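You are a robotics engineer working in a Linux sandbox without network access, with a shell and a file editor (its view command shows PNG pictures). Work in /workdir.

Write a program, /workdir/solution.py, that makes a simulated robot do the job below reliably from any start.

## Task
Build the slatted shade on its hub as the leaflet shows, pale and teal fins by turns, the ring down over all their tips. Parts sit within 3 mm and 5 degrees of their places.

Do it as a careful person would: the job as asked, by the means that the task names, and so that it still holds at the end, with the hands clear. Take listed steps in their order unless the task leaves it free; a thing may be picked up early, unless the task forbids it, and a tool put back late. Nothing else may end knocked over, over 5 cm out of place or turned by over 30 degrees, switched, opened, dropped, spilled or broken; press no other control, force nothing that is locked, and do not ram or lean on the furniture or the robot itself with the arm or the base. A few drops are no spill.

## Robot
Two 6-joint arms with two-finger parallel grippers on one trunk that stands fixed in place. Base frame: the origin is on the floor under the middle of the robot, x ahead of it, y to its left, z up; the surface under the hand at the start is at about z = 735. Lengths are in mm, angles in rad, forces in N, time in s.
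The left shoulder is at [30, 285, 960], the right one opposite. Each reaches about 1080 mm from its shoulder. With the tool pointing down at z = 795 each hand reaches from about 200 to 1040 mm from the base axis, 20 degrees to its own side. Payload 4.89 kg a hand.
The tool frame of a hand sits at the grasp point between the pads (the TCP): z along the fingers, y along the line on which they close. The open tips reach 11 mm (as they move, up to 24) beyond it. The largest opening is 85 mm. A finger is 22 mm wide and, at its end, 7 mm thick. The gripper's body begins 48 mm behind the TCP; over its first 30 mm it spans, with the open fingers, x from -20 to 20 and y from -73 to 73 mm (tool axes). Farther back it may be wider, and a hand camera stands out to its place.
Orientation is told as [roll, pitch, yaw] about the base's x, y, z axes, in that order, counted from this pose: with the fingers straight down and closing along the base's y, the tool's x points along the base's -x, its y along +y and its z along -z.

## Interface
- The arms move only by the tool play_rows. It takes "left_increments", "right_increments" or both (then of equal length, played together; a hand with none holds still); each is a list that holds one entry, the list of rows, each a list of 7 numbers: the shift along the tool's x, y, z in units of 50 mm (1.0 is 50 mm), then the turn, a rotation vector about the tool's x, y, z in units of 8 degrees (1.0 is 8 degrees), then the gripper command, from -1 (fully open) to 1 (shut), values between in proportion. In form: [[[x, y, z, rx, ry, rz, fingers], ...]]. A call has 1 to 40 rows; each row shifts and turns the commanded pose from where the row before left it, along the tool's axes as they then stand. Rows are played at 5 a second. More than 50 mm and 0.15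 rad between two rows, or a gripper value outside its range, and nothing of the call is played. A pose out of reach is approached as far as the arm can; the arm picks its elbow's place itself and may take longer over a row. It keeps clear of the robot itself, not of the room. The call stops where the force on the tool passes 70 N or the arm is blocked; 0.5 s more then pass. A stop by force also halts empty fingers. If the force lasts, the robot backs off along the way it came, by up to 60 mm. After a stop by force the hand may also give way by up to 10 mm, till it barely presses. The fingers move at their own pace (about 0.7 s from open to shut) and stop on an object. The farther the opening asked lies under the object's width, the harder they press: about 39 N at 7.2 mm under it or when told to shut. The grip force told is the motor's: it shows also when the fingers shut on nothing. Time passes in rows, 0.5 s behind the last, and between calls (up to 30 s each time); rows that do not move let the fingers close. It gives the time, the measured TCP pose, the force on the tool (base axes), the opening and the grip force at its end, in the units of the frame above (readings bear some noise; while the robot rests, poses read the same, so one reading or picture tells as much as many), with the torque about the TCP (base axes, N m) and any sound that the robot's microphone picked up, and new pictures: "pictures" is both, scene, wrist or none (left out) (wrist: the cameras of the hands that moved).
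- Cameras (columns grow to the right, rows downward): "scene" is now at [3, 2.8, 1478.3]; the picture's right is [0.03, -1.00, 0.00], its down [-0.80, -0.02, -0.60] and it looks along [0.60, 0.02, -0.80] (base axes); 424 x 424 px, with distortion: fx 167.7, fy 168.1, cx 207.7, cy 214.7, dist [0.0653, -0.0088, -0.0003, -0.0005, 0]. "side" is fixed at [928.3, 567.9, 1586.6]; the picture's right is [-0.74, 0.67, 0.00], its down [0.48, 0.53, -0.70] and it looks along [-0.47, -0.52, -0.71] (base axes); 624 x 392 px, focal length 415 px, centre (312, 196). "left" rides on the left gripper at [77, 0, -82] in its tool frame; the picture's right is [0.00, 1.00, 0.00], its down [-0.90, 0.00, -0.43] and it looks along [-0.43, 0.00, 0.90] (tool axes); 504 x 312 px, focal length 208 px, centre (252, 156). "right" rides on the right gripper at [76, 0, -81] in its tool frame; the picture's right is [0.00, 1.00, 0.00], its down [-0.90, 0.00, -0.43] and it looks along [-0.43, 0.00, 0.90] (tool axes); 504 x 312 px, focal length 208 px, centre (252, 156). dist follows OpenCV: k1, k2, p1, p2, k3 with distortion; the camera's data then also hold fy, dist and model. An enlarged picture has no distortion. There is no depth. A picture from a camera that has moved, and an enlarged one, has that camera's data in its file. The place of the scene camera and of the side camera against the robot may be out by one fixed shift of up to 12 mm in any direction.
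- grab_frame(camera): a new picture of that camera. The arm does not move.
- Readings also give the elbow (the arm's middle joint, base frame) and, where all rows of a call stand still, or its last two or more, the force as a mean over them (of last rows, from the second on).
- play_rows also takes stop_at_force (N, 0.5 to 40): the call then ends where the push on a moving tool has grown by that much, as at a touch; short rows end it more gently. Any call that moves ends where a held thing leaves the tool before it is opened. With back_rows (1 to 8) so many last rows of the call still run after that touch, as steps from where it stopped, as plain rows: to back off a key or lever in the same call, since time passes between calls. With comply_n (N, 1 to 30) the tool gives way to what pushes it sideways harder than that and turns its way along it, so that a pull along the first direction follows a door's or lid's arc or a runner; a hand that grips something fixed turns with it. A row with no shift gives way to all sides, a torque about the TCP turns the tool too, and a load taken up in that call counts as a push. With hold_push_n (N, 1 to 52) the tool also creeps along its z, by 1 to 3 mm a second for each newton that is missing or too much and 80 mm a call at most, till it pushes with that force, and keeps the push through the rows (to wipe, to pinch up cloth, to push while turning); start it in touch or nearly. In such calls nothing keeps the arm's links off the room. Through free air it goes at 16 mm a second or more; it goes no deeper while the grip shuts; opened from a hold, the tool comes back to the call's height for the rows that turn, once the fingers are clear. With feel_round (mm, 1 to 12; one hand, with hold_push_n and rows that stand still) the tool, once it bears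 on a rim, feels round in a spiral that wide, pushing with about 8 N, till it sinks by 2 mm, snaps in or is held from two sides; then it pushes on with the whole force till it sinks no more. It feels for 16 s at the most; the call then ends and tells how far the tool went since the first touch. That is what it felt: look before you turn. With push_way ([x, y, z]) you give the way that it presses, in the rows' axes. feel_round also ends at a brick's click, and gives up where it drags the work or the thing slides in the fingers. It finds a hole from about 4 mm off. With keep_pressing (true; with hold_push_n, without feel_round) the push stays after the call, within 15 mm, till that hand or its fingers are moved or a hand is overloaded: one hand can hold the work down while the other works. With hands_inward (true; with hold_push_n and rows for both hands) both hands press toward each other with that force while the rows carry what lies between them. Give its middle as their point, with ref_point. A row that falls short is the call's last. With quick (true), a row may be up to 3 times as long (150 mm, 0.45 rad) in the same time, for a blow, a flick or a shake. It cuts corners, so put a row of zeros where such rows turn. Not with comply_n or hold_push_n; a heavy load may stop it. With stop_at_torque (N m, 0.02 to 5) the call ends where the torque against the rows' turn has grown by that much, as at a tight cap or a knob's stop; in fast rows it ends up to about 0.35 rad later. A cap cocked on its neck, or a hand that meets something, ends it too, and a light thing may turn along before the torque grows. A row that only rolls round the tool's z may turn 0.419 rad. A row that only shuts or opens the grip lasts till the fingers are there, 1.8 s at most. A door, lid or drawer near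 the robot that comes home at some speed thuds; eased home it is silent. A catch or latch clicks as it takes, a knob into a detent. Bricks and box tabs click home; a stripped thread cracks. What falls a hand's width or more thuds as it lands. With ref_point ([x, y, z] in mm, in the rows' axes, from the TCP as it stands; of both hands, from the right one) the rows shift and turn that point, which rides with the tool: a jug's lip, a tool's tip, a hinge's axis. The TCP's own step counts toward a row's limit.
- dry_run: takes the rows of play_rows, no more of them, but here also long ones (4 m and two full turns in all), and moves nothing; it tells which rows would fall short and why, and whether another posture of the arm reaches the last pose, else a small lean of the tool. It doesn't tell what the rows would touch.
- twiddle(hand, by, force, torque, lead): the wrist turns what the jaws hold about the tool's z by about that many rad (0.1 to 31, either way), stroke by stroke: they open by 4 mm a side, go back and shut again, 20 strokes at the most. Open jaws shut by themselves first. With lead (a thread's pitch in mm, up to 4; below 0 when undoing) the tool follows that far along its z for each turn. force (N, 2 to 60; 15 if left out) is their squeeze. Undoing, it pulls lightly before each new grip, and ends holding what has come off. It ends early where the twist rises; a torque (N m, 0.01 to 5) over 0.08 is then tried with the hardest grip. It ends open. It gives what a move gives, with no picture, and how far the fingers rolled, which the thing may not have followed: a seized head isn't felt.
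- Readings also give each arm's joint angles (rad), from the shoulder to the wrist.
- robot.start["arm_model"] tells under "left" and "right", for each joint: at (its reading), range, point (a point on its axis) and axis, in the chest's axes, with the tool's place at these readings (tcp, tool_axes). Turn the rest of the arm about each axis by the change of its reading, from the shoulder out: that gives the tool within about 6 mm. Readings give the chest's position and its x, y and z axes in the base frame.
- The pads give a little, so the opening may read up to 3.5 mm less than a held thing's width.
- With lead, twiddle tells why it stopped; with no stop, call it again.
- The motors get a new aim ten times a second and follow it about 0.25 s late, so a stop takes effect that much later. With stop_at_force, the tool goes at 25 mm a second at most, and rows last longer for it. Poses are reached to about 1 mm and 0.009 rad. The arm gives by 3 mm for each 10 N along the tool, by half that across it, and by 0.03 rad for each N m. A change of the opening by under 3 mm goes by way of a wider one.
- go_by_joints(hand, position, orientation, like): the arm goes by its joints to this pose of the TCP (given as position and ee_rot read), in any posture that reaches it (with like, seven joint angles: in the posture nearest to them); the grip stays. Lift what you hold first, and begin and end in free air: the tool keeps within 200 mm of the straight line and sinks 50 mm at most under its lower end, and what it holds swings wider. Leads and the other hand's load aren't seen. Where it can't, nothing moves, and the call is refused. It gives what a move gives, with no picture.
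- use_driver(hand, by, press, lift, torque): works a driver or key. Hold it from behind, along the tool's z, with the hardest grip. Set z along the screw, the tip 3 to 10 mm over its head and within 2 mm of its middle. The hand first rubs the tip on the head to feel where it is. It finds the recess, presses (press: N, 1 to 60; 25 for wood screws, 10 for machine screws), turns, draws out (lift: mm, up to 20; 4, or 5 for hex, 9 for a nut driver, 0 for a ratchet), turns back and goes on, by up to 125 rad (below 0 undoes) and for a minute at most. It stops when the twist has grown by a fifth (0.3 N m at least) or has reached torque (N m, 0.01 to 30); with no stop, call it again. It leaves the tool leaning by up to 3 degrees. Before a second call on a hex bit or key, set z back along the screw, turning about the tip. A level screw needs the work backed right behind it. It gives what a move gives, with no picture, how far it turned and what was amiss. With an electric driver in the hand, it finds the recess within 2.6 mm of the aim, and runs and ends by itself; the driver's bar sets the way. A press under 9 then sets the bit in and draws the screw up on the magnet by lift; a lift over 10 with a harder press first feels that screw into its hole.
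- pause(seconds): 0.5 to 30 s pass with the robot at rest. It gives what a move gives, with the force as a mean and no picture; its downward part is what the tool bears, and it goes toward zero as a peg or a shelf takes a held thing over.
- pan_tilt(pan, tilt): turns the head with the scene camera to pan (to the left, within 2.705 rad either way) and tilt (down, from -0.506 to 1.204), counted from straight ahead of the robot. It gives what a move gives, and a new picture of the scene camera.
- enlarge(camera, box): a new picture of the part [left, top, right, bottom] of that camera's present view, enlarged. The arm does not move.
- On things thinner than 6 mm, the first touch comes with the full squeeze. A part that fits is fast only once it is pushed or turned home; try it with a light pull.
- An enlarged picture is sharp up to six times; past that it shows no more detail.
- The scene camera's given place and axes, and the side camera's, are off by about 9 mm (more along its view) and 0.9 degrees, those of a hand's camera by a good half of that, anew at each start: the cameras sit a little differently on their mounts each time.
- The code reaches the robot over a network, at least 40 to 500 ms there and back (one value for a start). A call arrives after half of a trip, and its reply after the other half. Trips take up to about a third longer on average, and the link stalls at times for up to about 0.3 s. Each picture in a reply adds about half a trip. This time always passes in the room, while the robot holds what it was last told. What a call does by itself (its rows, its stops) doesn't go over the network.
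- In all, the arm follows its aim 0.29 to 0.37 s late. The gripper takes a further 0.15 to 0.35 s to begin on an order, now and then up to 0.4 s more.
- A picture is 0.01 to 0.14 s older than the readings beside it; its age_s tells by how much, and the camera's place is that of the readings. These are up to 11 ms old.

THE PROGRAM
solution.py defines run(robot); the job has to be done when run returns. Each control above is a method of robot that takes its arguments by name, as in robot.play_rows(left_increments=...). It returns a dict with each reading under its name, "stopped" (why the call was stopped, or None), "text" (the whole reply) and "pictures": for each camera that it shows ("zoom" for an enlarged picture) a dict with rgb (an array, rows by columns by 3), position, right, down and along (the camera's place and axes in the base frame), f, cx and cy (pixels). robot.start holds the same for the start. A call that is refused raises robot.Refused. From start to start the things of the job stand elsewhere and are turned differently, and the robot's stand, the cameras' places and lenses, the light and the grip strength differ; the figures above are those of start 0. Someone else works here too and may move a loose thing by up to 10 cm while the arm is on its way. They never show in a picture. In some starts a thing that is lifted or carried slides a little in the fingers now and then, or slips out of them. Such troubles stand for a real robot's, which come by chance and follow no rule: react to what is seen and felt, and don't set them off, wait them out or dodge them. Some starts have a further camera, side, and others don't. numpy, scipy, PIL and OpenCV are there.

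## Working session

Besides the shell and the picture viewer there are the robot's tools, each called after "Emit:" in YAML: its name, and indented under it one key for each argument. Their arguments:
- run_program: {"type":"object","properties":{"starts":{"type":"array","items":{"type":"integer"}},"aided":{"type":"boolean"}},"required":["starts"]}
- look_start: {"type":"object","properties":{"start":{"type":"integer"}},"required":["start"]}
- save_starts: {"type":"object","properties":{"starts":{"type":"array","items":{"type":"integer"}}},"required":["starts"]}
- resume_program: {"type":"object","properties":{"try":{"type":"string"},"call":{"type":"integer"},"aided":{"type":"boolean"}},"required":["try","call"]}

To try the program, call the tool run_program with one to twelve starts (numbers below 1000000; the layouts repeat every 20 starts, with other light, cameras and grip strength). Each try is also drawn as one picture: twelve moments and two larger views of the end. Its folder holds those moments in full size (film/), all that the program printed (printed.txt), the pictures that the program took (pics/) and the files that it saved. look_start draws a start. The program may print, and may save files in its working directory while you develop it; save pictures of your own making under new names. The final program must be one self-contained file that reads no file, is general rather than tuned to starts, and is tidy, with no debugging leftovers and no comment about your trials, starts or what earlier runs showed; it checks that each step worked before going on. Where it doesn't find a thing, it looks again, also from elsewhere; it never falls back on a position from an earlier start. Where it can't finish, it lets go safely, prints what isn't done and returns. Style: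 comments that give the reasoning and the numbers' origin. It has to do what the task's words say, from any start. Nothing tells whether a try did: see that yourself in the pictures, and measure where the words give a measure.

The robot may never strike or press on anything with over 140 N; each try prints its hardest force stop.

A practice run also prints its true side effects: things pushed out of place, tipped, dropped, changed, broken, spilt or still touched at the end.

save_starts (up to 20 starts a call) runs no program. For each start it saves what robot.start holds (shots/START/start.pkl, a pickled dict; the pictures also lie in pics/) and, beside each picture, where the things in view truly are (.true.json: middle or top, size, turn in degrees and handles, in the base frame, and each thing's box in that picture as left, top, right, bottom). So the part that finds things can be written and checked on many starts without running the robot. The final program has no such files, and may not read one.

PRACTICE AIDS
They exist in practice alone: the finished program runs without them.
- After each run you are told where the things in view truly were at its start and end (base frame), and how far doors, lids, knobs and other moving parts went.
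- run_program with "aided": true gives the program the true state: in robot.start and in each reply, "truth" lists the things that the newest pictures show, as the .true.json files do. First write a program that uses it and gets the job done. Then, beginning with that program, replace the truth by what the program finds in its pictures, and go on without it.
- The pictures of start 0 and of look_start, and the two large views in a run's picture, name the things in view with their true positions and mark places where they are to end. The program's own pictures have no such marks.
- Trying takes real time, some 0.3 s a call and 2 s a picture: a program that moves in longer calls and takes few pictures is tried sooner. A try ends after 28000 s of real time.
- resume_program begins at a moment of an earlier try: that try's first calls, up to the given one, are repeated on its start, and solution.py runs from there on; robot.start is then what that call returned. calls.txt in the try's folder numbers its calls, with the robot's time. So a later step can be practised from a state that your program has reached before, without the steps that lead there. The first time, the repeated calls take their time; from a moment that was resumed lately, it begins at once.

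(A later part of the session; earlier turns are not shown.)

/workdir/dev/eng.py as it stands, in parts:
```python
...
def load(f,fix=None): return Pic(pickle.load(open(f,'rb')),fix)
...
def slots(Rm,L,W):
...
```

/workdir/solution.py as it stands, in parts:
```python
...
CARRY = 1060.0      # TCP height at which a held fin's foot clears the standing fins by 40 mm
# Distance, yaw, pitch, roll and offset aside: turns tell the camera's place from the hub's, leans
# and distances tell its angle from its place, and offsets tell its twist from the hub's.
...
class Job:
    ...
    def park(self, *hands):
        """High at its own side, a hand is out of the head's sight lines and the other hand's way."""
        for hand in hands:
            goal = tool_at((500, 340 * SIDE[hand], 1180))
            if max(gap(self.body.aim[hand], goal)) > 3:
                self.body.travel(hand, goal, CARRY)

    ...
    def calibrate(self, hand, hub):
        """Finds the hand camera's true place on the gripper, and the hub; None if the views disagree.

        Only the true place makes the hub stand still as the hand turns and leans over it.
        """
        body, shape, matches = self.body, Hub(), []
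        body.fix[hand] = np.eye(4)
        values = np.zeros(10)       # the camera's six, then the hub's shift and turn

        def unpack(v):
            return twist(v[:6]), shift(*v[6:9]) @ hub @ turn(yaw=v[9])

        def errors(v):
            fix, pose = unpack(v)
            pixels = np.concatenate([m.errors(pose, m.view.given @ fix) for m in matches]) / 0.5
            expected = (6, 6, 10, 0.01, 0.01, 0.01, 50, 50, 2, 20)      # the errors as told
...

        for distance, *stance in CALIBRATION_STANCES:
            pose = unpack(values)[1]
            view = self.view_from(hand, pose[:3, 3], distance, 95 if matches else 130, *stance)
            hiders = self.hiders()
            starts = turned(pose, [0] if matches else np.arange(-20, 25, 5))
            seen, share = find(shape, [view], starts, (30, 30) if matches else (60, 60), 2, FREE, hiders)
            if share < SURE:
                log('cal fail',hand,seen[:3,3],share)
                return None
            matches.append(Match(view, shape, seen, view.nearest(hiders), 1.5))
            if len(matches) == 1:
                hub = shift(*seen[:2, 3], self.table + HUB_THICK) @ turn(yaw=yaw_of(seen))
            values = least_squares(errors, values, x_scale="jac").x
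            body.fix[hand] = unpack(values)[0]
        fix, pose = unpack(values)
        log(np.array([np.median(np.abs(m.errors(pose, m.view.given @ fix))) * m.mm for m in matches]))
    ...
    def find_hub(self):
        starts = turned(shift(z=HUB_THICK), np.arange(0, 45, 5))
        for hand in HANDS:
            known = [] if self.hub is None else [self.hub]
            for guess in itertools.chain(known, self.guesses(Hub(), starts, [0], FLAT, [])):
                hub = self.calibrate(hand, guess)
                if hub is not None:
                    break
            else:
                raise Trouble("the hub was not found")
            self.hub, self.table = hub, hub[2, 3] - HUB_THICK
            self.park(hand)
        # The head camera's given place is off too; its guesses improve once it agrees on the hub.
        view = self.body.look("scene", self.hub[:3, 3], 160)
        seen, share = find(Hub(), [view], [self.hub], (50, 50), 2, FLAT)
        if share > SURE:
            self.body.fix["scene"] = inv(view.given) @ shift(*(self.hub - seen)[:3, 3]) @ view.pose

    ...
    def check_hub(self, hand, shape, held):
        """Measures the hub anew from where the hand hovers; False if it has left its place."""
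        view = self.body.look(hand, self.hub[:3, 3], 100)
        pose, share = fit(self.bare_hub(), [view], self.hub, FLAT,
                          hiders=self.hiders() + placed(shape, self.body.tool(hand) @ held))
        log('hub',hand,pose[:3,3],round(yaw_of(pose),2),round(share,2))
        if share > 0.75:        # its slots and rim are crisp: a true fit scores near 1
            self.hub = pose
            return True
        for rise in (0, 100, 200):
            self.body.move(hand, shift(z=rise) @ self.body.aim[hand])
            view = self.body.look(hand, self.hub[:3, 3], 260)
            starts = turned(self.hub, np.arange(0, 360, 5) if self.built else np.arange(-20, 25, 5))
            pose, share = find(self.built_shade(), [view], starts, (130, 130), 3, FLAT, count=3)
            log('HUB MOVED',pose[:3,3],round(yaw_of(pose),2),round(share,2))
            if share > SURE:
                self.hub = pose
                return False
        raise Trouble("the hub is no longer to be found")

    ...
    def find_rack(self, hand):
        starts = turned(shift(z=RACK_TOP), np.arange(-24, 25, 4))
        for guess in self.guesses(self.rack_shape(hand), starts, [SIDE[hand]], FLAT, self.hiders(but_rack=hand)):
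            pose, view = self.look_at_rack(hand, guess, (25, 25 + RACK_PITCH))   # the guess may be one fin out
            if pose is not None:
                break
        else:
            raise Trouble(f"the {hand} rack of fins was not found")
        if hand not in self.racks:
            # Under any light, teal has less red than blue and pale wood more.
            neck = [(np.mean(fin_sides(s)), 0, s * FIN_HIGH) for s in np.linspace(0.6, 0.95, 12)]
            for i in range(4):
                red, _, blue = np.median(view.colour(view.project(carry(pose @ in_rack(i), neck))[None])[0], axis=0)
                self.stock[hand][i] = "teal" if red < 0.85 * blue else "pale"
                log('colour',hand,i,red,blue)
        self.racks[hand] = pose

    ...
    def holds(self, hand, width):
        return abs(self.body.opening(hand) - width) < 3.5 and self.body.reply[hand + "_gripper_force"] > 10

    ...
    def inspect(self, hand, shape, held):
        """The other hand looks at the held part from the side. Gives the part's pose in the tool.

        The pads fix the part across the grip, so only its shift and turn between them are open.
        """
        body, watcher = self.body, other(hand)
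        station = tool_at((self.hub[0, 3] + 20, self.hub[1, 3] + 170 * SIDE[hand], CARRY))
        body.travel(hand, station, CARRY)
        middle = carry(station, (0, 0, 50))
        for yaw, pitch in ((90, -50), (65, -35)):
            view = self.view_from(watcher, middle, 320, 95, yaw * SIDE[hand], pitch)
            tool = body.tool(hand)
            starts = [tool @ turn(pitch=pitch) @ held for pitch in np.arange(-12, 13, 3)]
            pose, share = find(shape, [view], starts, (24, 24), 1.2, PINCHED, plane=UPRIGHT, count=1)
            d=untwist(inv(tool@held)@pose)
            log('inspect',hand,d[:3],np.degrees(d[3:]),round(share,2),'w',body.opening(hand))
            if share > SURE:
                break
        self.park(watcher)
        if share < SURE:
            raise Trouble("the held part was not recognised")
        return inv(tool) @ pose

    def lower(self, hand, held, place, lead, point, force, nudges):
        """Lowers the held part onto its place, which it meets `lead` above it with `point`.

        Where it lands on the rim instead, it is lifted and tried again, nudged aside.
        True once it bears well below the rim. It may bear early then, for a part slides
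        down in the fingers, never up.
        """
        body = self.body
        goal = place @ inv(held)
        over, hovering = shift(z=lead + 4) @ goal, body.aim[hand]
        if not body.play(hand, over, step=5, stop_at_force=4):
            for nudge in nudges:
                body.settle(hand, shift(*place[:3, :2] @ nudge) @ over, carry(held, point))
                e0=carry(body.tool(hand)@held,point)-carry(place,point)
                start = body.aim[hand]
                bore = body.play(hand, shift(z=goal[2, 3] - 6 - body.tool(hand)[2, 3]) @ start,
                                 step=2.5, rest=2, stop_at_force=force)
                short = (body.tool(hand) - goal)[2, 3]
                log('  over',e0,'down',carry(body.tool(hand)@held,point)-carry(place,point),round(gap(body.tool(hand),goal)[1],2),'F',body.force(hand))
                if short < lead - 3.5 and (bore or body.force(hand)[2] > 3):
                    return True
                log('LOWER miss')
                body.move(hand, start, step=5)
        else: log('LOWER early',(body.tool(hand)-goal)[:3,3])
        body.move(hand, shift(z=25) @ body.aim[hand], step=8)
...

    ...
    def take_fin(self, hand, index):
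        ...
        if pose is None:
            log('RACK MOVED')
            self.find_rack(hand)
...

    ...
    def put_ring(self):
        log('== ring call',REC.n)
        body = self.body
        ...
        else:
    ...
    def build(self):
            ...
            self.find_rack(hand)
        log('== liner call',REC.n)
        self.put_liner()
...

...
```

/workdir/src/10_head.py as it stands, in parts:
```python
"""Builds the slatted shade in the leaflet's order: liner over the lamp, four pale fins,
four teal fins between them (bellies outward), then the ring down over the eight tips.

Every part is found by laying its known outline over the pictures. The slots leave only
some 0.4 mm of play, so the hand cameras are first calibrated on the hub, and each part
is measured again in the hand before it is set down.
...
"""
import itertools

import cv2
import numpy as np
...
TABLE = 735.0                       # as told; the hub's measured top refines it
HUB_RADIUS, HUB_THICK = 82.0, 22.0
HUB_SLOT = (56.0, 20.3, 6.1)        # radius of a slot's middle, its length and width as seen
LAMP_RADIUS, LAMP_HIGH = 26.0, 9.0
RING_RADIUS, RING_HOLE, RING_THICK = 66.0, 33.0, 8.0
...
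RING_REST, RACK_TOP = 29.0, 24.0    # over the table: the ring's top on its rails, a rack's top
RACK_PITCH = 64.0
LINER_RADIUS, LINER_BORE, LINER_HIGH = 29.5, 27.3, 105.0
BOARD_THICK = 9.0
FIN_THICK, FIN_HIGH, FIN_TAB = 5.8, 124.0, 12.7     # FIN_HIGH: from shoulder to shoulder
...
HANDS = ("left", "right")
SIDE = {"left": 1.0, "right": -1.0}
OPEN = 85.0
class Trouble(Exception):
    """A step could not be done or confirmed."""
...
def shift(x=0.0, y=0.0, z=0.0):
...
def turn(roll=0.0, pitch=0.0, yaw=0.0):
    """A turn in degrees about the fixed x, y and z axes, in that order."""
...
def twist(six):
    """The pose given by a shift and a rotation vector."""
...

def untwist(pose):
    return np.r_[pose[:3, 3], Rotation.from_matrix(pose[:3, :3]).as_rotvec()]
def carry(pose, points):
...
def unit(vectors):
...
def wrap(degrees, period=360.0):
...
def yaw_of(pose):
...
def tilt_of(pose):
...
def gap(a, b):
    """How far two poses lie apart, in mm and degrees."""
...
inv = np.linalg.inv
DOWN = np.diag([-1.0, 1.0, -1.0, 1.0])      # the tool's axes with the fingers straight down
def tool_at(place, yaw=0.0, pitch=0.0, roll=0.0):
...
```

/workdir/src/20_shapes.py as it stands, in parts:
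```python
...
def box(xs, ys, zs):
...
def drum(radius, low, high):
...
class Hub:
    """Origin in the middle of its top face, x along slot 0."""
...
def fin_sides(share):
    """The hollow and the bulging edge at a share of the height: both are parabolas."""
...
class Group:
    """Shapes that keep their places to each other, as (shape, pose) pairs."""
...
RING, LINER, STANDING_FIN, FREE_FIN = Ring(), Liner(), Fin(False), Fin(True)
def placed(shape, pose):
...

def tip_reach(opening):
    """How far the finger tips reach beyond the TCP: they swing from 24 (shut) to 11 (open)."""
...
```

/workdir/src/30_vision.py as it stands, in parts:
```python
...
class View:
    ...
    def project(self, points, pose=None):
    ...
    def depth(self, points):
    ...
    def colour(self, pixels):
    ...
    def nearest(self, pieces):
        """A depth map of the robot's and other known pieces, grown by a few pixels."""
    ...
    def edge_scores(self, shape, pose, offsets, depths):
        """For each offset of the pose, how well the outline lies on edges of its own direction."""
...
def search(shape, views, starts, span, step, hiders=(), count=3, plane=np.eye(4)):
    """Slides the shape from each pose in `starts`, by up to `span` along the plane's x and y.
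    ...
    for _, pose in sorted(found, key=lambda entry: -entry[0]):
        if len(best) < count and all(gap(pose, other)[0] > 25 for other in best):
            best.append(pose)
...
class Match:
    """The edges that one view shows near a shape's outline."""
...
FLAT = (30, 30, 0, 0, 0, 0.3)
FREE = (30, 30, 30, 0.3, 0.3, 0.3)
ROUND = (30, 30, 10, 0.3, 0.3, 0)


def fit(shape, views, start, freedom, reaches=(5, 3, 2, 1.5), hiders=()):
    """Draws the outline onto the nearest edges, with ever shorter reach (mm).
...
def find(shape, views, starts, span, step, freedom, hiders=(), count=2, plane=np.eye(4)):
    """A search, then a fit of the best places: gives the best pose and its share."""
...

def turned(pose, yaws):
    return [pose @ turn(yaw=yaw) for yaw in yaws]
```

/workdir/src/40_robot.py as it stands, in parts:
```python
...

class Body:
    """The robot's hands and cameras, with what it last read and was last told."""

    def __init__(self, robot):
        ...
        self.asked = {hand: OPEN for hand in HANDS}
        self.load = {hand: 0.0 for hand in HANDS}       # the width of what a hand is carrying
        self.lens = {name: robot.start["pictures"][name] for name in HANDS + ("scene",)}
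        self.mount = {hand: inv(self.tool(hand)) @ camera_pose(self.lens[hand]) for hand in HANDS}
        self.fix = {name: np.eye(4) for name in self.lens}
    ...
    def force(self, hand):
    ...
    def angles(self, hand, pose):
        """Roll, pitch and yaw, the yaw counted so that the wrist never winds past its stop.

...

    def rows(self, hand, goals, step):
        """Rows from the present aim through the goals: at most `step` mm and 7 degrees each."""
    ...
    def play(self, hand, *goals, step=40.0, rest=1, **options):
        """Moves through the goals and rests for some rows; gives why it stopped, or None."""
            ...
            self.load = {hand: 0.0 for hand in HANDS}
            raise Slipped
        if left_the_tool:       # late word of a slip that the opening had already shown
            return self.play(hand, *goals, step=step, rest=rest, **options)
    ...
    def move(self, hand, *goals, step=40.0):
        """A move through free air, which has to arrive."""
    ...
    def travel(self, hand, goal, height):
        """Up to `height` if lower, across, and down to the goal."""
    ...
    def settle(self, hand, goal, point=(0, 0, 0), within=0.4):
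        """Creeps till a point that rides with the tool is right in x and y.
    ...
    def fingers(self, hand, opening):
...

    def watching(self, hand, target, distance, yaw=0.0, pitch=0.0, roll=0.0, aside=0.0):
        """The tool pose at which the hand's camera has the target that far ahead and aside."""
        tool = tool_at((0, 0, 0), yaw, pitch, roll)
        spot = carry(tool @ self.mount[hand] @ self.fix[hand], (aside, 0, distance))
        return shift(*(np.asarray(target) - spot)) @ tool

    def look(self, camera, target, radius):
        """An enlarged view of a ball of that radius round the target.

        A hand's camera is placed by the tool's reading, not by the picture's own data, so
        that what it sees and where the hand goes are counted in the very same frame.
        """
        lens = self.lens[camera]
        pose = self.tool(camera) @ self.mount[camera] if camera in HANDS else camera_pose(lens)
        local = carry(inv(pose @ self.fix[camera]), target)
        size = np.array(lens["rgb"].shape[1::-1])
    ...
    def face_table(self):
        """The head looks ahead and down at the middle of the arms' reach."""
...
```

View /workdir/pics/a.png

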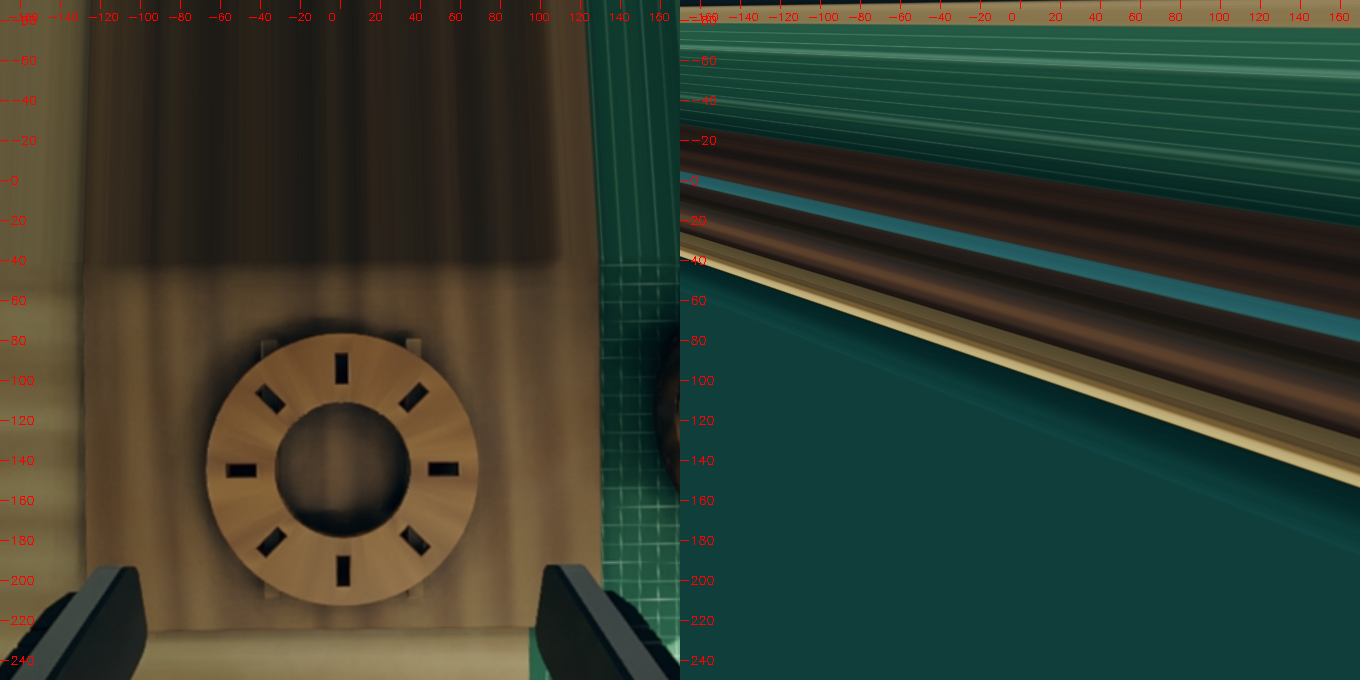

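```bash
cd /workdir; mkdir -p old; cp -r src old/src_010; python3 - <<'E'
def sub(f,a,b):
    s=open(f).read(); assert s.count(a)==1,(f,a,s.count(a)); open(f,'w').write(s.replace(a,b))
f='src/10_head.py'
sub(f,'''import itertools
''','''import itertools
from collections import namedtuple
''')
sub(f,'''def untwist(pose):''','''def lean(degrees, toward):
    """Tips the z axis toward a heading, without spinning about it."""
    return turn(yaw=toward) @ turn(pitch=degrees) @ turn(yaw=-toward)


def untwist(pose):''')
f='src/20_shapes.py'
s=open(f).read()
a=s.index('def tip_reach(')
s=s[:a]+'''def board_pieces(rails):
    """A parts board in the frame of its rack: the plate, the rack's bar, and the ring's rails."""
    top = BOARD_THICK - RACK_TOP
    pieces = [box((-61, 229), (-135, 135), (-RACK_TOP, top)), box((-29, 29), (-119, 119), (top, 0))]
    return pieces + [box((79, 209), (32.5 * side, 40 * side), (top, -3)) for side in (-1, 1) if rails]


def tip_reach(opening):
    """How far the finger tips reach beyond the TCP: they swing from 24 (shut) to 11 (open)."""
    return 24.0 - 13.0 * (opening / OPEN) ** 2.5


def gripper_pieces(tool, opening):
    """The body, and each finger's pad, back and link, from the given sizes."""
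    tip, half = tip_reach(opening), opening / 2
    pieces = [box((-20, 20), (-52 - half / 2, 52 + half / 2), (-78, -48))]
    for side in (-1, 1):
        pieces += [box((-11.5, 11.5), (side * half, side * (half + 8)), (tip - 39, tip)),
                   box((-8, 8), (side * (half + 8), side * (half + 15)), (tip - 39, tip - 8)),
                   box((-20, 20), (side * half, side * (half + 30)), (-48, tip - 39))]
    return [carry(tool, piece) for piece in pieces]


def hand_pieces(tool, opening):
    """The gripper with its camera and the wrist behind it, with some room to spare."""
    behind = [box((20, 105), (-28, 28), (-120, -58)), drum(48, -140, -78), drum(55, -300, -140)]
    return gripper_pieces(tool, opening) + [carry(tool, piece) for piece in behind]


def apart(pieces, others, axes):
    """The least gap between two sets of pieces, each pair's taken along the best of these axes."""
    spans = [[((piece @ axes).min(0), (piece @ axes).max(0)) for piece in group] for group in (pieces, others)]
    return min(np.maximum(a[0] - b[1], b[0] - a[1]).max() for a, b in itertools.product(*spans))


class Ground:
    """How high the known things stand over each square millimetre of the table."""
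    SIZE = 2000

    def __init__(self, table, pieces):
        heights = np.full((self.SIZE, self.SIZE), table, np.float32)
        for piece in sorted(pieces, key=lambda p: p[:, 2].max()):
            cv2.fillConvexPoly(heights, self.footprint(piece), float(piece[:, 2].max()))
        self.heights = cv2.dilate(heights, np.ones((4, 4), np.uint8))       # for the errors of sight and arm

    def footprint(self, piece):
        pixels = np.clip(piece[:, :2] + (400, self.SIZE / 2), 0, self.SIZE - 1)
        return cv2.convexHull(np.rint(pixels).astype(np.int32))

    def room(self, pieces):
        """How far the pieces could sink before one of them met something."""
        gaps = []
        for piece in pieces:
            hull = self.footprint(piece)
            x, y, wide, high = cv2.boundingRect(hull)
            under = cv2.fillConvexPoly(np.zeros((high, wide), np.uint8), hull - np.int32([x, y]), 1)
            gaps.append(piece[:, 2].min() - self.heights[y:y + high, x:x + wide][under > 0].max())
        return min(gaps)


'''
open(f,'w').write(s)
open('src/25_parts.py','w').write('''# ---------------------------------------------------------------- how the parts lie and are held

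# pose: the tool's, in the part's frame. width: what the pads close on. spare: how much less
# deep the tips may go. final: whether the part can be set on the hub from this grip.
Grip = namedtuple("Grip", "pose width spare final")
# lies: sets of ways to lie on the table, the likeliest first. twins: turns that leave it the same.
# lead: how far above its seat it meets the hub's side of the joint, with its point `nose`.
# press: the push that shows it to be home.
Part = namedtuple("Part", "name shape middle grips lies twins lead nose press")


def grips_at(tips, into, across, width, spare, final=False):
    """The tips end at `tips`, point along `into` and close along `across`; both ways round."""
    grips = []
    for side in (1, -1):
        pose, z, y = np.eye(4), unit(np.array(into, float)), side * unit(np.array(across, float))
        pose[:3] = np.c_[np.cross(y, z), y, z, tips - tip_reach(width) * z]
        grips.append(Grip(pose, width, spare, final))
    return grips


def lying(shape, middle, turns):
    """For each turn, the pose with the shape's middle over the origin and its lowest point on it."""
    poses = [pose @ shift(*-np.array(middle)) for pose in turns]
    return [shift(z=-carry(pose, np.vstack(shape.pieces))[:, 2].min()) @ pose for pose in poses]


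def long_ways(rises, spins, yaws):
    """Turns of a long thing: its z axis rises over the level, and it is spun about that axis."""
    return [turn(pitch=90 - rise, yaw=yaw) @ turn(yaw=spin) for rise in rises for spin in spins for yaw in yaws]


def fin_part():
    middle = (13.5, 0, 58)      # the outline's centroid
    # The final grip is on the neck, nearly over the centroid, so that the weight does not turn it.
    grips = grips_at((12, 0, 79), (0, 0, -1), (0, 1, 0), FIN_THICK, 10, final=True)
    for share, slant in itertools.product((0.4, 0.32, 0.48, 0.24, 0.16), (0, -20, 20, -40, 40)):
        hollow, belly = fin_sides(share)
        slope = (np.mean(fin_sides(share + 0.01)) - np.mean(fin_sides(share - 0.01))) / (0.02 * FIN_HIGH)
        # A frame on the fin's midline: x square to its edges, z along them.
        there = shift((hollow + belly) / 2, 0, share * FIN_HIGH) @ turn(pitch=np.degrees(np.arctan(slope)))
        width = (belly - hollow) * there[0, 0]
        for side in (1, -1):
            by_edges = grips_at((0, 9 * side, 0), (0, side, 0), (1, 0, 0), width, 8.3)
            by_faces = grips_at((12 * side, 0, 0), (side, 0, 0), (0, 1, 0), FIN_THICK, 15)
            grips += [grip._replace(pose=there @ turn(roll=slant) @ grip.pose) for grip in by_edges]
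            grips += [grip._replace(pose=there @ turn(pitch=slant) @ grip.pose) for grip in by_faces]
    level = long_ways([0], (90, -90, 0, 180), range(0, 360, 5))         # on a face or on an edge
    leaning = long_ways((0, 18, -18, 36, -36, 54, -54, 72, 90), range(0, 360, 30), np.arange(0, 360, 7.5))
    lies = [lying(FREE_FIN, middle, turns) for turns in (level, leaning)]
    return Part("fin", FREE_FIN, middle, grips, lies, [np.eye(4)], FIN_TAB, (0, 0, -FIN_TAB), 9)


def liner_part():
    middle, width, grips = (0, 0, LINER_HIGH / 2), 2 * LINER_RADIUS, []
    for yaw in range(0, 180, 15):
        # Over the top, the pads' whole length lies on the wall; from the side, the top stays free.
        some = grips_at((0, 0, LINER_HIGH - 37), (0, 0, -1), (0, 1, 0), width, 10, final=True)
        for high, slant, side in itertools.product((40, 25), (0, 0.4, -0.4), (1, -1)):
            into = unit(np.array([side, 0, slant]))
            some += grips_at((0, 0, high) + 19 * into, into, (0, 1, 0), width, 12)
        grips += [grip._replace(pose=turn(yaw=yaw) @ grip.pose) for grip in some]
    upright = [np.eye(4)] + [lean(11, toward) for toward in range(0, 360, 45)]      # or half on a board
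    fallen = long_ways((0, 15, 30, 45, 60), [0], range(0, 360, 6))
    lies = [lying(LINER, middle, turns) for turns in (upright, fallen)]
    twins = [np.eye(4), shift(z=LINER_HIGH) @ turn(roll=180)]
    return Part("liner", LINER, middle, grips, lies, twins, LAMP_HIGH, (0, 0, 0), 6)


def ring_part():
    middle, band, grips = (0, 0, -RING_THICK / 2), RING_RADIUS - RING_HOLE, []
    for yaw in np.arange(22.5, 360, 45):        # between the slots, the fingers miss the fins
        # The ring is wider than the hand: one finger goes into its hole. Its flat pad
        # bridges the curve, which makes the band seem 1.5 wider.
        some = grips_at((RING_HOLE + band / 2 - 0.75, 0, -RING_THICK - 5), (0, 0, -1), (1, 0, 0),
                        band + 1.5, 7.5, final=True)
        some += grips_at((RING_RADIUS - 26, 0, middle[2]), (-1, 0, 0), (0, 0, 1), RING_THICK, 8)
        grips += [grip._replace(pose=turn(yaw=yaw) @ grip.pose) for grip in some]
    level = [turn(yaw=yaw) for yaw in range(0, 45, 5)]
    leaning = [lean(tilt, toward) @ spin for tilt in range(12, 90, 12) for toward in range(0, 360, 12)
               for spin in level[::3]]
    lies = [lying(RING, middle, turns) for turns in (level, leaning)]
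    twins = [np.eye(4), shift(z=-RING_THICK) @ turn(roll=180)]
    return Part("ring", RING, middle, grips, lies, twins, FIN_TAB, (0, 0, 0), 12)


''')
f='src/30_vision.py'
sub(f,'''all(gap(pose, other)[0] > 25 for other in best)''','''all(np.greater(gap(pose, other), (25, 60)).any() for other in best)''')
sub(f,'''def turned(pose, yaws):''','''def stands_at(shape, view, pose, hiders):
    """Whether the view shows the shape within a millimetre or so of the pose.

    An outline that is there scores 0.25 or more, and one laid over other things about 0.05.
    """
    near = box(*[(-1, 0, 1)] * 3)
    log('   stands', type(shape).__name__, round(float(view.edge_scores(shape, pose, near, view.nearest(hiders)).max()), 2))
    return view.edge_scores(shape, pose, near, view.nearest(hiders)).max() > 0.15


def turned(pose, yaws):''')
sub(f,'''ROUND = (30, 30, 10, 0.3, 0.3, 0)
''','''RESTING = (30, 30, 10, 0.2, 0.2, 0.3)
PINCHED = (10, 0, 10, 0, 0.2, 0)        # in the tool's axes: what flat pads leave open
''')
f='src/40_robot.py'
sub(f,'''class Body:
''','''def posture(hand, tool):
    """The arm's heading, the wrist's roll (both in degrees) and the forearm's end from the shoulder.

    Sizes from the arm's model: the shoulder turns about (60, 420) at a height of 960, the wrist
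    lies 242 behind the TCP and 133.5 inside the arm's plane, and its last link is 100 long.
    """
    x, y, z = carry(tool, (0, 0, -242)) - (60, 420 * SIDE[hand], 960)
    heading = np.arctan2(y, x) + SIDE[hand] * np.arcsin(min(133.5 / np.hypot(x, y), 1))
    ahead = np.array([np.cos(heading), np.sin(heading), 0])
    link = unit(np.cross(tool[:3, 2], np.cross((0, 0, 1), ahead)))
    roll = np.arctan2(link @ tool[:3, 1], -link @ tool[:3, 0])
    return np.degrees(heading), np.degrees(roll), ahead * (ahead @ (x, y, 0)) + (0, 0, z) - 100 * link


def ease(hand, tool):
    """How far the arm stays from its limits, in mm and up to 60; a degree of roll counts as 3.

    Upper arm and forearm span 817 and the wrist rolls 175 degrees each way. The right forearm
    has the room's wall beside it, and both have the table and what stands on it below them.
    """
    _, roll, end = posture(hand, tool)
    sideways = (100 if hand == "right" else 250) - SIDE[hand] * end[1]
    return min(805 - np.linalg.norm(end), 3 * (170 - abs(roll)), sideways, end[2] + 20, 60)


def comfort(hand, tool):
    """Ease, and at equal ease the pose that needs the least turning."""
    return ease(hand, tool) - 0.1 * gap(tool, shift(*tool[:3, 3]) @ DOWN)[1]


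class Body:
''')
s=open(f).read()
a=s.index('        """Roll, pitch and yaw, the yaw counted'); b=s.index('    def rows(')
s=s[:a]+'''        """Roll, pitch and yaw, the yaw counted so that the wrist never winds past its stop."""
        roll, pitch, yaw = Rotation.from_matrix((pose @ DOWN)[:3, :3]).as_euler("xyz", degrees=True)
        heading, wrist, _ = posture(hand, pose)
        return np.array([roll, pitch, heading - wrist + wrap(yaw - heading + wrist)])

'''+s[b:]
a=s.index('    def watching('); b=s.index('    def look(')
s=s[:a]+'''    def watching(self, hand, target, distance, yaw=0.0, pitch=0.0, roll=0.0, aside=0.0):
        """The tool pose at which the hand's camera has the target that far ahead and aside.

        If the arm cannot get there, the pose swings about the target, toward the robot.
        """
        home = np.degrees(np.arctan2(200 * SIDE[hand] - target[1], -target[0]))
        for swing in range(0, 45, 4):
            tool = lean(swing, home) @ tool_at((0, 0, 0), yaw, pitch, roll)
            spot = carry(tool @ self.mount[hand] @ self.fix[hand], (aside, 0, distance))
            tool = shift(*(target - spot)) @ tool
            if ease(hand, tool) > 0:
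                break
        return tool

'''+s[b:]
open(f,'w').write(s)
sub(f,'''            self.load = {hand: 0.0 for hand in HANDS}
            raise Slipped
''','''            raise Slipped
''')
E
cat > src/50_job.py <<'E'
# ---------------------------------------------------------------- the job

SURE = 0.55         # share of an outline on edges that confirms a fit; chance gives about 0.25
OVER = 960.0        # TCP height at which empty fingers clear the standing fins by 40 mm
CARRY = 1060.0      # the same for the foot of a held fin
UPRIGHT = turn(roll=90)     # a plane whose x and y are the base's x and z
# Distance, yaw, pitch, roll and offset aside: turns tell the camera's place from the hub's, leans
# and distances tell its angle from its place, and offsets tell its twist from the hub's.
CALIBRATION_STANCES = ((320, 0, 25, 0, 0), (300, 0, 15, 0, 110), (290, 80, 5, 0, 0), (240, 80, 25, 0, 0),
                       (300, 0, -12, 0, 0), (300, 0, 15, 0, -110), (290, -80, 5, 0, 0), (380, -80, 15, 0, 0))
# Where to try a part after each measuring: at first just where it should fit, later round that too.
NUDGES = (((0, 0), (0, 0)),) * 3 + (((0, 0), (0, 1), (0, -1), (1, 0), (-1, 0)),) * 4


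def other(hand):
    return HANDS[1 - HANDS.index(hand)]


def hand_for(place):
    return "left" if place[1] > 0 else "right"


def in_rack(index):
    return shift(y=(index - 1.5) * RACK_PITCH)


def in_hub(slot):
    return turn(yaw=45 * slot) @ shift(x=HUB_SLOT[0])


class Scene:
    """What stands where, and the looking that finds it out."""

    def __init__(self, body):
        self.body = body
        self.table = TABLE
        self.hub = None
        self.loose = {}                             # name of the liner or ring: its pose on the table
        self.racks = {}                             # hand: pose of its rack
        self.stock = {hand: {} for hand in HANDS}   # hand: {place in the rack: colour}
        self.railed = None                          # the hand whose board bears the ring's rails
        self.liner_on = False
        self.slots = set()                          # those of the hub that hold a fin

    # ------------------------------------------------------------ the known things' shapes

    def hiders(self, but_rack=None):
        """The pieces of the tall things."""
        fins = [self.hub @ in_hub(slot) for slot in self.slots]
        fins += [self.racks[hand] @ in_rack(i) for hand in self.racks if hand != but_rack
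                 for i in self.stock[hand]]
        pieces = [piece for pose in fins for piece in placed(STANDING_FIN, pose)]
        liner = self.hub if self.liner_on else self.loose.get("liner")
        return pieces + ([] if liner is None else placed(LINER, liner))

    def ground(self):
        pieces = self.hiders() + ([] if self.hub is None else placed(Hub, self.hub))
        for hand, rack in self.racks.items():
            pieces += [carry(rack, piece) for piece in board_pieces(hand == self.railed)]
        return Ground(self.table, pieces + (placed(RING, self.loose["ring"]) if "ring" in self.loose else []))

    def bare_hub(self):
        return Hub([slot for slot in range(8) if slot not in self.slots])

    def shade(self):
        return Group([(self.bare_hub(), np.eye(4))] + [(STANDING_FIN, in_hub(slot)) for slot in self.slots]
                     + [(LINER, np.eye(4))] * self.liner_on)

    def rack_shape(self, hand):
        return Group([(STANDING_FIN, in_rack(i)) for i in self.stock[hand] or range(4)])

    # ------------------------------------------------------------ ways of looking

    def park(self, *hands):
        """High at its own side, a hand is out of the head's sight lines and the other hand's way."""
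        for hand in hands:
            goal = tool_at((500, 340 * SIDE[hand], 1180))
            if max(gap(self.body.aim[hand], goal)) > 3:
                self.body.travel(hand, goal, CARRY)

    def view_from(self, hand, target, distance, radius, *stance):
        """Takes the open hand to a stance, farther off if it would come near something, and looks."""
        body, ground = self.body, self.ground()
        for farther in range(0, 200, 20):
            goal = body.watching(hand, target, distance + farther, *stance)
            if ground.room(hand_pieces(goal, OPEN)) > 20:
                break
        body.asked[hand] = OPEN
        body.travel(hand, goal, OVER)
        return body.look(hand, target, radius)

    def guesses(self, shape, starts, sides, freedom, hiders):
        """Rough poses of a shape anywhere on these sides of the table (0: its middle).

        The head looks first; if those poses prove wrong, a hand looks from high up.
        """
        for yaw in (None, 0, 60):
            found = []
            for side in sides:
                self.park(*HANDS)
                middle = np.array([640, 270 * side, self.table])
                if yaw is None:
                    view = self.body.look("scene", middle + (0, 0, 40), 320)
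                else:
                    view = self.view_from(hand_for(middle), middle, 560, 400, yaw * SIDE[hand_for(middle)], 15)
                there = [shift(*middle) @ start for start in starts]
                found += [fit(shape, [view], pose, freedom, hiders=hiders)
                          for pose in search(shape, [view], there, (300, 280), 3.5, hiders, 5)]
            found.sort(key=lambda entry: -entry[1])
            log('guesses',type(shape).__name__,[(p[:3,3].round(),round(yaw_of(p)),round(s,2)) for p,s in found[:4]])
            for pose, _ in found[:2]:
                self.park(*HANDS)
                yield pose

    # ------------------------------------------------------------ hub and calibration

    def calibrate(self, hand, hub):
        """Finds the hand camera's true place on the gripper, and the hub; None if the views disagree.

        Only the true place makes the hub stand still as the hand turns and leans over it.
        """
        body, shape, matches = self.body, Hub(), []
        body.fix[hand] = np.eye(4)
        values = np.zeros(10)       # the camera's six, then the hub's shift and turn

        def unpack(v):
            return twist(v[:6]), shift(*v[6:9]) @ hub @ turn(yaw=v[9])

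        def errors(v):
            fix, pose = unpack(v)
            pixels = np.concatenate([m.errors(pose, m.view.given @ fix) for m in matches]) / 0.5
            expected = (6, 6, 10, 0.01, 0.01, 0.01, 50, 50, 2, 20)      # the errors as told
            return np.r_[np.sign(pixels) * np.sqrt(np.log1p(pixels ** 2)), v / expected]

        for distance, *stance in CALIBRATION_STANCES:
            pose = unpack(values)[1]
            view = self.view_from(hand, pose[:3, 3], distance, 95 if matches else 130, *stance)
            starts = turned(pose, [0] if matches else np.arange(-20, 25, 5))
            seen, share = find(shape, [view], starts, (30, 30) if matches else (60, 60), 2, FREE)
            if share < SURE:
                log('cal fail',hand,seen[:3,3],share)
                return None
            matches.append(Match(view, shape, seen, view.nearest([]), 1.5))
            if len(matches) == 1:
                hub = shift(*seen[:2, 3], self.table + HUB_THICK) @ turn(yaw=yaw_of(seen))
            values = least_squares(errors, values, x_scale="jac").x
            body.fix[hand] = unpack(values)[0]
        fix, pose = unpack(values)
        worst = max(np.median(np.abs(m.errors(pose, m.view.given @ fix))) * m.mm for m in matches)
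        log('calibrated',hand,values[:3],np.degrees(values[3:6]),pose[:3,3],round(yaw_of(pose),2),'worst',round(worst,2))
        return pose if worst < 0.5 else None        # a hub that was moved between views shows here

    def find_hub(self):
        starts = turned(shift(z=HUB_THICK), np.arange(0, 45, 5))
        for hand in HANDS:
            known = [] if self.hub is None else [self.hub]
            for guess in itertools.chain(known, self.guesses(Hub(), starts, [0], FLAT, [])):
                hub = self.calibrate(hand, guess)
                if hub is not None:
                    break
            else:
                raise Trouble("the hub was not found")
            self.hub, self.table = hub, hub[2, 3] - HUB_THICK
            self.park(hand)
        # The head camera's given place is off too; its guesses improve once it agrees on the hub.
        view = self.body.look("scene", self.hub[:3, 3], 160)
        seen, share = find(Hub(), [view], [self.hub], (50, 50), 2, FLAT)
        if share > SURE:
            self.body.fix["scene"] = inv(view.given) @ shift(*(self.hub - seen)[:3, 3]) @ view.pose

    def check_hub(self, hand, held_pieces=()):
        """Measures the hub anew from where the hand is; False if it had left its place."""
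        body = self.body
        view = body.look(hand, self.hub[:3, 3], 105)
        if len(self.slots) < 8:     # empty slots and the rim are crisp: a true fit scores near 1
            pose, share = fit(self.bare_hub(), [view], self.hub, FLAT, hiders=self.hiders() + list(held_pieces))
        else:                       # the fins hide much of each other: it scores about 0.6
            pose, share = fit(self.shade(), [view], self.hub, FLAT)
        log('hub',hand,pose[:3,3],round(yaw_of(pose),2),round(share,2))
        if share > (0.7 if len(self.slots) < 8 else 0.45):
            self.hub = pose
            return True
        for yaw in (0, 60, -60):
            body.travel(hand, body.watching(hand, self.hub[:3, 3], 440, yaw, 10), CARRY)
            view = body.look(hand, self.hub[:3, 3], 260)
            starts = turned(self.hub, np.arange(-180, 180, 5) if self.slots else np.arange(-20, 25, 5))
            pose, share = find(self.shade(), [view], starts, (130, 130), 3, FLAT, count=8)
            log('HUB MOVED',pose[:3,3],round(yaw_of(pose),2),round(share,2))
            if share > 0.45:
                self.hub = pose
                return False
        raise Trouble("the hub is no longer to be found")

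    # ------------------------------------------------------------ racks

    def look_at_rack(self, hand, guess, span):
        """A slanting view from the near inner corner shows each fin's face. Gives it if the rack is there."""
        middle = carry(guess, (10, 0, 60))
        view = self.view_from(hand, middle, 340, 140 + span[1] / 2, yaw_of(guess) + 40 * SIDE[hand], 0)
        pose, share = find(self.rack_shape(hand), [view], turned(guess, (-4, -2, 0, 2, 4)), span, 1.5, FLAT,
                           self.hiders(but_rack=hand), count=3)
        log('rack',hand,pose[:3,3],round(yaw_of(pose),2),round(share,2))
        if share < SURE:
            return None
        self.racks[hand] = pose
        return view

    def find_rack(self, hand):
        starts = turned(shift(z=RACK_TOP), np.arange(-24, 25, 4))
        for guess in self.guesses(self.rack_shape(hand), starts, [SIDE[hand]], FLAT, self.hiders(but_rack=hand)):
            view = self.look_at_rack(hand, guess, (25, 25 + RACK_PITCH))    # the guess may be one fin out
            if view:
                return view
        raise Trouble(f"the {hand} rack of fins was not found")

    def take_stock(self, hand):
        """Under any light, teal has less red than blue and pale wood more."""
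        view = self.find_rack(hand)
        neck = [(np.mean(fin_sides(s)), 0, s * FIN_HIGH) for s in np.linspace(0.6, 0.95, 12)]
        for i in range(4):
            pixels = view.project(carry(self.racks[hand] @ in_rack(i), neck))
            red, _, blue = np.median(view.colour(pixels[None])[0], axis=0)
            self.stock[hand][i] = "teal" if red < 0.85 * blue else "pale"
        log('stock',hand,self.stock[hand])

    def fin_in_rack(self, hand, index):
        if not self.look_at_rack(hand, self.racks[hand], (6, 6)):
            log('RACK MOVED')
            self.find_rack(hand)
        return self.racks[hand] @ in_rack(index)

    # ------------------------------------------------------------ loose parts, however they lie

    def survey(self, part, place, span, likely):
        """Looks from three sides for a part within `span` of a place. Gives its pose, or None."""
        hand, hiders = hand_for(place), self.hiders()
        self.park(other(hand))
        place = np.array([place[0], place[1], self.table + BOARD_THICK / 2])
        views = [self.view_from(hand, place + (0, 0, 25), 280 + 0.7 * span, 80 + 0.7 * span, yaw, pitch)
                 for yaw, pitch in ((70 * SIDE[hand], 0), (0, 20), (-70 * SIDE[hand], 0))]
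        log('survey',part.name,place,span,'call',REC.n)
        return locate(part, views, place, span, likely, hiders)

    def seek(self, part, near=None, span=0, likely=()):
        """Finds a loose part: round the place where it should be, else anywhere on the table."""
        self.loose.pop(part.name, None)
        rough = self.guesses(part.shape, [shift(z=BOARD_THICK) @ pose for pose in part.lies[0]], [1, -1],
                             RESTING, self.hiders())
        places = ((carry(guess, part.middle), 50) for guess in rough)
        for place, reach in itertools.chain([] if near is None else [(near, span)], places):
            pose = self.survey(part, place, reach, likely)
            if pose is not None:
                return pose
        raise Trouble(f"the {part.name} was not found")


class Job:
    """The handling."""

    def __init__(self, robot):
        self.body = Body(robot)
        self.scene = Scene(self.body)
        self.fin, self.liner, self.ring = fin_part(), liner_part(), ring_part()
        self.undone = ["liner"] + ["pale fin"] * 4 + ["teal fin"] * 4 + ["ring"]

    # ------------------------------------------------------------ choosing a grip

    def best_seat(self, hand, held, seats):
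        """Of a part's equal seats on the hub, the one that the arm reaches best, and how well."""
        rated = [(comfort(hand, shift(z=180) @ self.scene.hub @ seat @ inv(held)), seat) for seat in seats]
        return max(rated, key=lambda entry: entry[0])

    def meetings(self, part, hand, held, seats):
        """Ways for the other hand to take the part over by a final grip: rating, part's pose, grip.

        The two hands lean toward each other alike, beside the shade and away from the wall.
        """
        taker, giving, found = other(hand), inv(held), []
        place = shift(self.scene.hub[0, 3], self.scene.hub[1, 3] + 170, CARRY - 40)
        for twin, grip in itertools.product(part.twins, [grip for grip in part.grips if grip.final]):
            taking, a = twin @ grip.pose, giving[:3, 2]
            b = taking[:3, 2]
            if abs(a @ b) > 0.7:
                continue
            down, across = unit(a + b), unit(b - a) * SIDE[hand]
            axes = np.c_[giving[:3, :3], taking[:3, :3], across]
            if apart(hand_pieces(giving, 60), hand_pieces(taking, grip.width + 26), axes) < 5:
                continue
            level = np.eye(4)
            level[:3, :3] = np.cross(down, across), across, -down
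            seat = self.best_seat(taker, inv(grip.pose), seats)[0] + 20
            for swing in (0, -25, 25):
                pose = place @ turn(yaw=swing) @ level @ shift(*-np.array(part.middle))
                rating = min(comfort(hand, pose @ giving), comfort(taker, pose @ taking), seat) - abs(swing) / 5
                found.append((rating, pose, twin, grip))
        return found

    def plan_grip(self, part, pose, seats):
        """The best grip that has room, on a part as it lies: hand, tool pose, part's pose, grip, opening."""
        ground, options = self.scene.ground(), []
        for twin, (rank, grip) in itertools.product(part.twins, enumerate(part.grips)):
            tool = pose @ twin @ grip.pose
            slant = 180 - tilt_of(tool)
            for margin in (16, 8) if slant < 55 else ():
                # The tips swing forward as they close, so the open and the closed hand both need room.
                def room(back, opening=grip.width + margin):
                    there = tool @ shift(z=-back)
                    return ground.room(hand_pieces(there, opening) + hand_pieces(there, grip.width))
                back = max(0.4 - room(0), 0) / -tool[2, 2]
                if back < grip.spare and min(room(back), room(45)) > 0:
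                    merit = 100 * grip.final + margin - slant / 2 - 15 * back / grip.spare
                    merit -= np.linalg.norm(carry(grip.pose, (0, 0, 15)) - part.middle) / 3
                    there = tool @ shift(z=-back)
                    options += [(merit + comfort(hand, there) / 3 + 5 * (hand == hand_for(there[:3, 3])),
                                 hand, there, pose @ twin, grip, grip.width + margin)
                                for hand in HANDS if min(ease(hand, there), ease(hand, shift(z=150) @ there)) > 0]
                    break
        log('options',len(options))
        for _, hand, tool, frame, grip, opening in sorted(options, key=lambda entry: -entry[0]):
            held = inv(tool) @ frame
            if grip.final:
                onward = self.best_seat(hand, held, seats)[0] + 18
            else:
                onward = max([entry[0] for entry in self.meetings(part, hand, held, seats)], default=-1)
            if onward > 0:
                log('plan',hand,tool[:3,3],self.body.angles(hand,tool),'final',grip.final,'w',round(grip.width,1),round(opening,1),'room',ground.room(hand_pieces(tool,grip.width)),onward)
                return hand, tool, frame, grip, opening
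        raise Trouble(f"the {part.name} lies where no grip has room")

    # ------------------------------------------------------------ taking

    def close_on(self, hand, tool, width):
        """From behind the tool pose: goes there gently and shuts. True if it holds that width."""
        body = self.body
        start, opening = body.aim[hand], body.asked[hand]
        touched = body.play(hand, tool, step=5, stop_at_force=5)
        log('   at grip',(body.tool(hand)-tool)[:3,3],touched is not None)
        if not touched or gap(body.tool(hand), tool)[0] < 4:
            if touched:
                body.move(hand, body.aim[hand] @ shift(z=-2), step=5)
            else:
                body.settle(hand, tool, within=0.8)
            body.fingers(hand, 0)
            log('gripped',body.opening(hand),body.reply[hand+'_gripper_force'],body.force(hand),'t',body.reply['time'],'call',REC.n)
            if abs(body.opening(hand) - width) < 3.5:
                body.load[hand] = width
                return True
            body.fingers(hand, opening)
        log('TAKE failed')
        body.move(hand, start, step=15)
        return False

    def pick(self, part, pose, hand, tool, width, opening, trust):
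        """Takes a part, unless a last look shows it gone. `trust` skips that look."""
        body, scene = self.body, self.scene
        scene.park(other(hand))
        body.asked[hand] = opening
        body.travel(hand, tool @ shift(z=-50), OVER)
        if not trust:
            view = body.look(hand, carry(pose, part.middle), 85)
            if not stands_at(STANDING_FIN if part is self.fin else part.shape, view, pose, []):
                return False
        return self.close_on(hand, tool, width)

    def lift(self, hand, away):
        """Straight up till a tab is out of its slot, then up and away in that direction."""
        up = shift(z=22) @ self.body.aim[hand]
        self.body.move(hand, up, step=8)
        self.body.move(hand, shift(*(60 * unit(np.asarray(away, float))), 70) @ up, step=25)

    def take_from_rack(self, hand, index):
        grip, last = self.fin.grips[0], None
        for _ in range(5):
            pose = self.scene.fin_in_rack(hand, index)
            trust = last is not None and gap(pose, last)[0] < 2
            if self.pick(self.fin, pose, hand, pose @ grip.pose, grip.width, 26, trust):
                del self.scene.stock[hand][index]
                self.lift(hand, pose[:2, 0])        # toward the belly, away from the table's edge
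                return hand, inv(grip.pose)
            last = pose
        raise Trouble("a fin could not be taken from its rack")

    def take_loose(self, part, pose, seats):
        """Takes a part that lies at the pose, and passes it on if that grip will not do for the hub."""
        last = None
        for _ in range(5):
            hand, tool, frame, grip, opening = self.plan_grip(part, pose, seats)
            middle = carry(pose, part.middle)
            trust = last is not None and np.linalg.norm(middle - last) < 2
            if self.pick(part, pose, hand, tool, grip.width, opening, trust):
                outward = (middle - self.scene.hub[:3, 3])[:2]
                self.lift(hand, outward if np.linalg.norm(outward) < 180 else (0, 0))
                held = inv(tool) @ frame
                return (hand, held) if grip.final else self.hand_over(part, hand, held, seats)
            pose, last = self.scene.seek(part, middle, 120, [pose]), middle
        raise Trouble(f"the {part.name} could not be taken")

    def hand_over(self, part, hand, held, seats):
        body, taker = self.body, other(hand)
        for _ in range(3):
            held = self.inspect(part, hand, held)
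            meetings = self.meetings(part, hand, held, seats)
            if not meetings:
                break
            _, pose, twin, grip = max(meetings, key=lambda entry: entry[0])
            log('meet',_,body.angles(hand,pose@inv(held)),body.angles(taker,pose@twin@grip.pose))
            body.travel(hand, pose @ inv(held), CARRY)
            tool = body.tool(hand) @ held @ twin @ grip.pose
            body.asked[taker] = grip.width + 26
            body.travel(taker, tool @ shift(z=-80), CARRY + 40)
            if self.close_on(taker, tool, grip.width):
                body.load[hand] = 0.0
                body.fingers(hand, min(body.opening(hand) + 24, OPEN))
                body.move(hand, body.aim[hand] @ shift(z=-100), step=20)
                self.scene.park(hand)
                return taker, inv(grip.pose)
            self.scene.park(taker)
        raise Trouble(f"the {part.name} could not be passed from hand to hand")

    # ------------------------------------------------------------ setting down

    def station(self, hand, aside):
        hub = self.scene.hub
        return tool_at((hub[0, 3] + 20, hub[1, 3] + aside * SIDE[hand], CARRY))

    def in_hand(self, part, hand, held, view, freedom):
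        """The held part's pose in the tool as a view shows it, or None. It may have slid and turned."""
        tool, shape = self.body.tool(hand), Group([(part.shape, held)])
        starts = [tool @ turn(pitch=pitch) for pitch in np.arange(-24, 25, 3)]
        pose, share = find(shape, [view], starts, (30, 36), 1.3, freedom, plane=tool @ UPRIGHT, count=2)
        log('in hand',hand,untwist(inv(tool)@pose)*(1,1,1,57.3,57.3,57.3),round(share,2),'w',self.body.opening(hand))
        return inv(tool) @ pose @ held if share > SURE else None

    def inspect(self, part, hand, held):
        """The other hand looks at the held part from the side. Gives the part's pose in the tool."""
        body, watcher = self.body, other(hand)
        body.travel(hand, self.station(hand, 170), CARRY)
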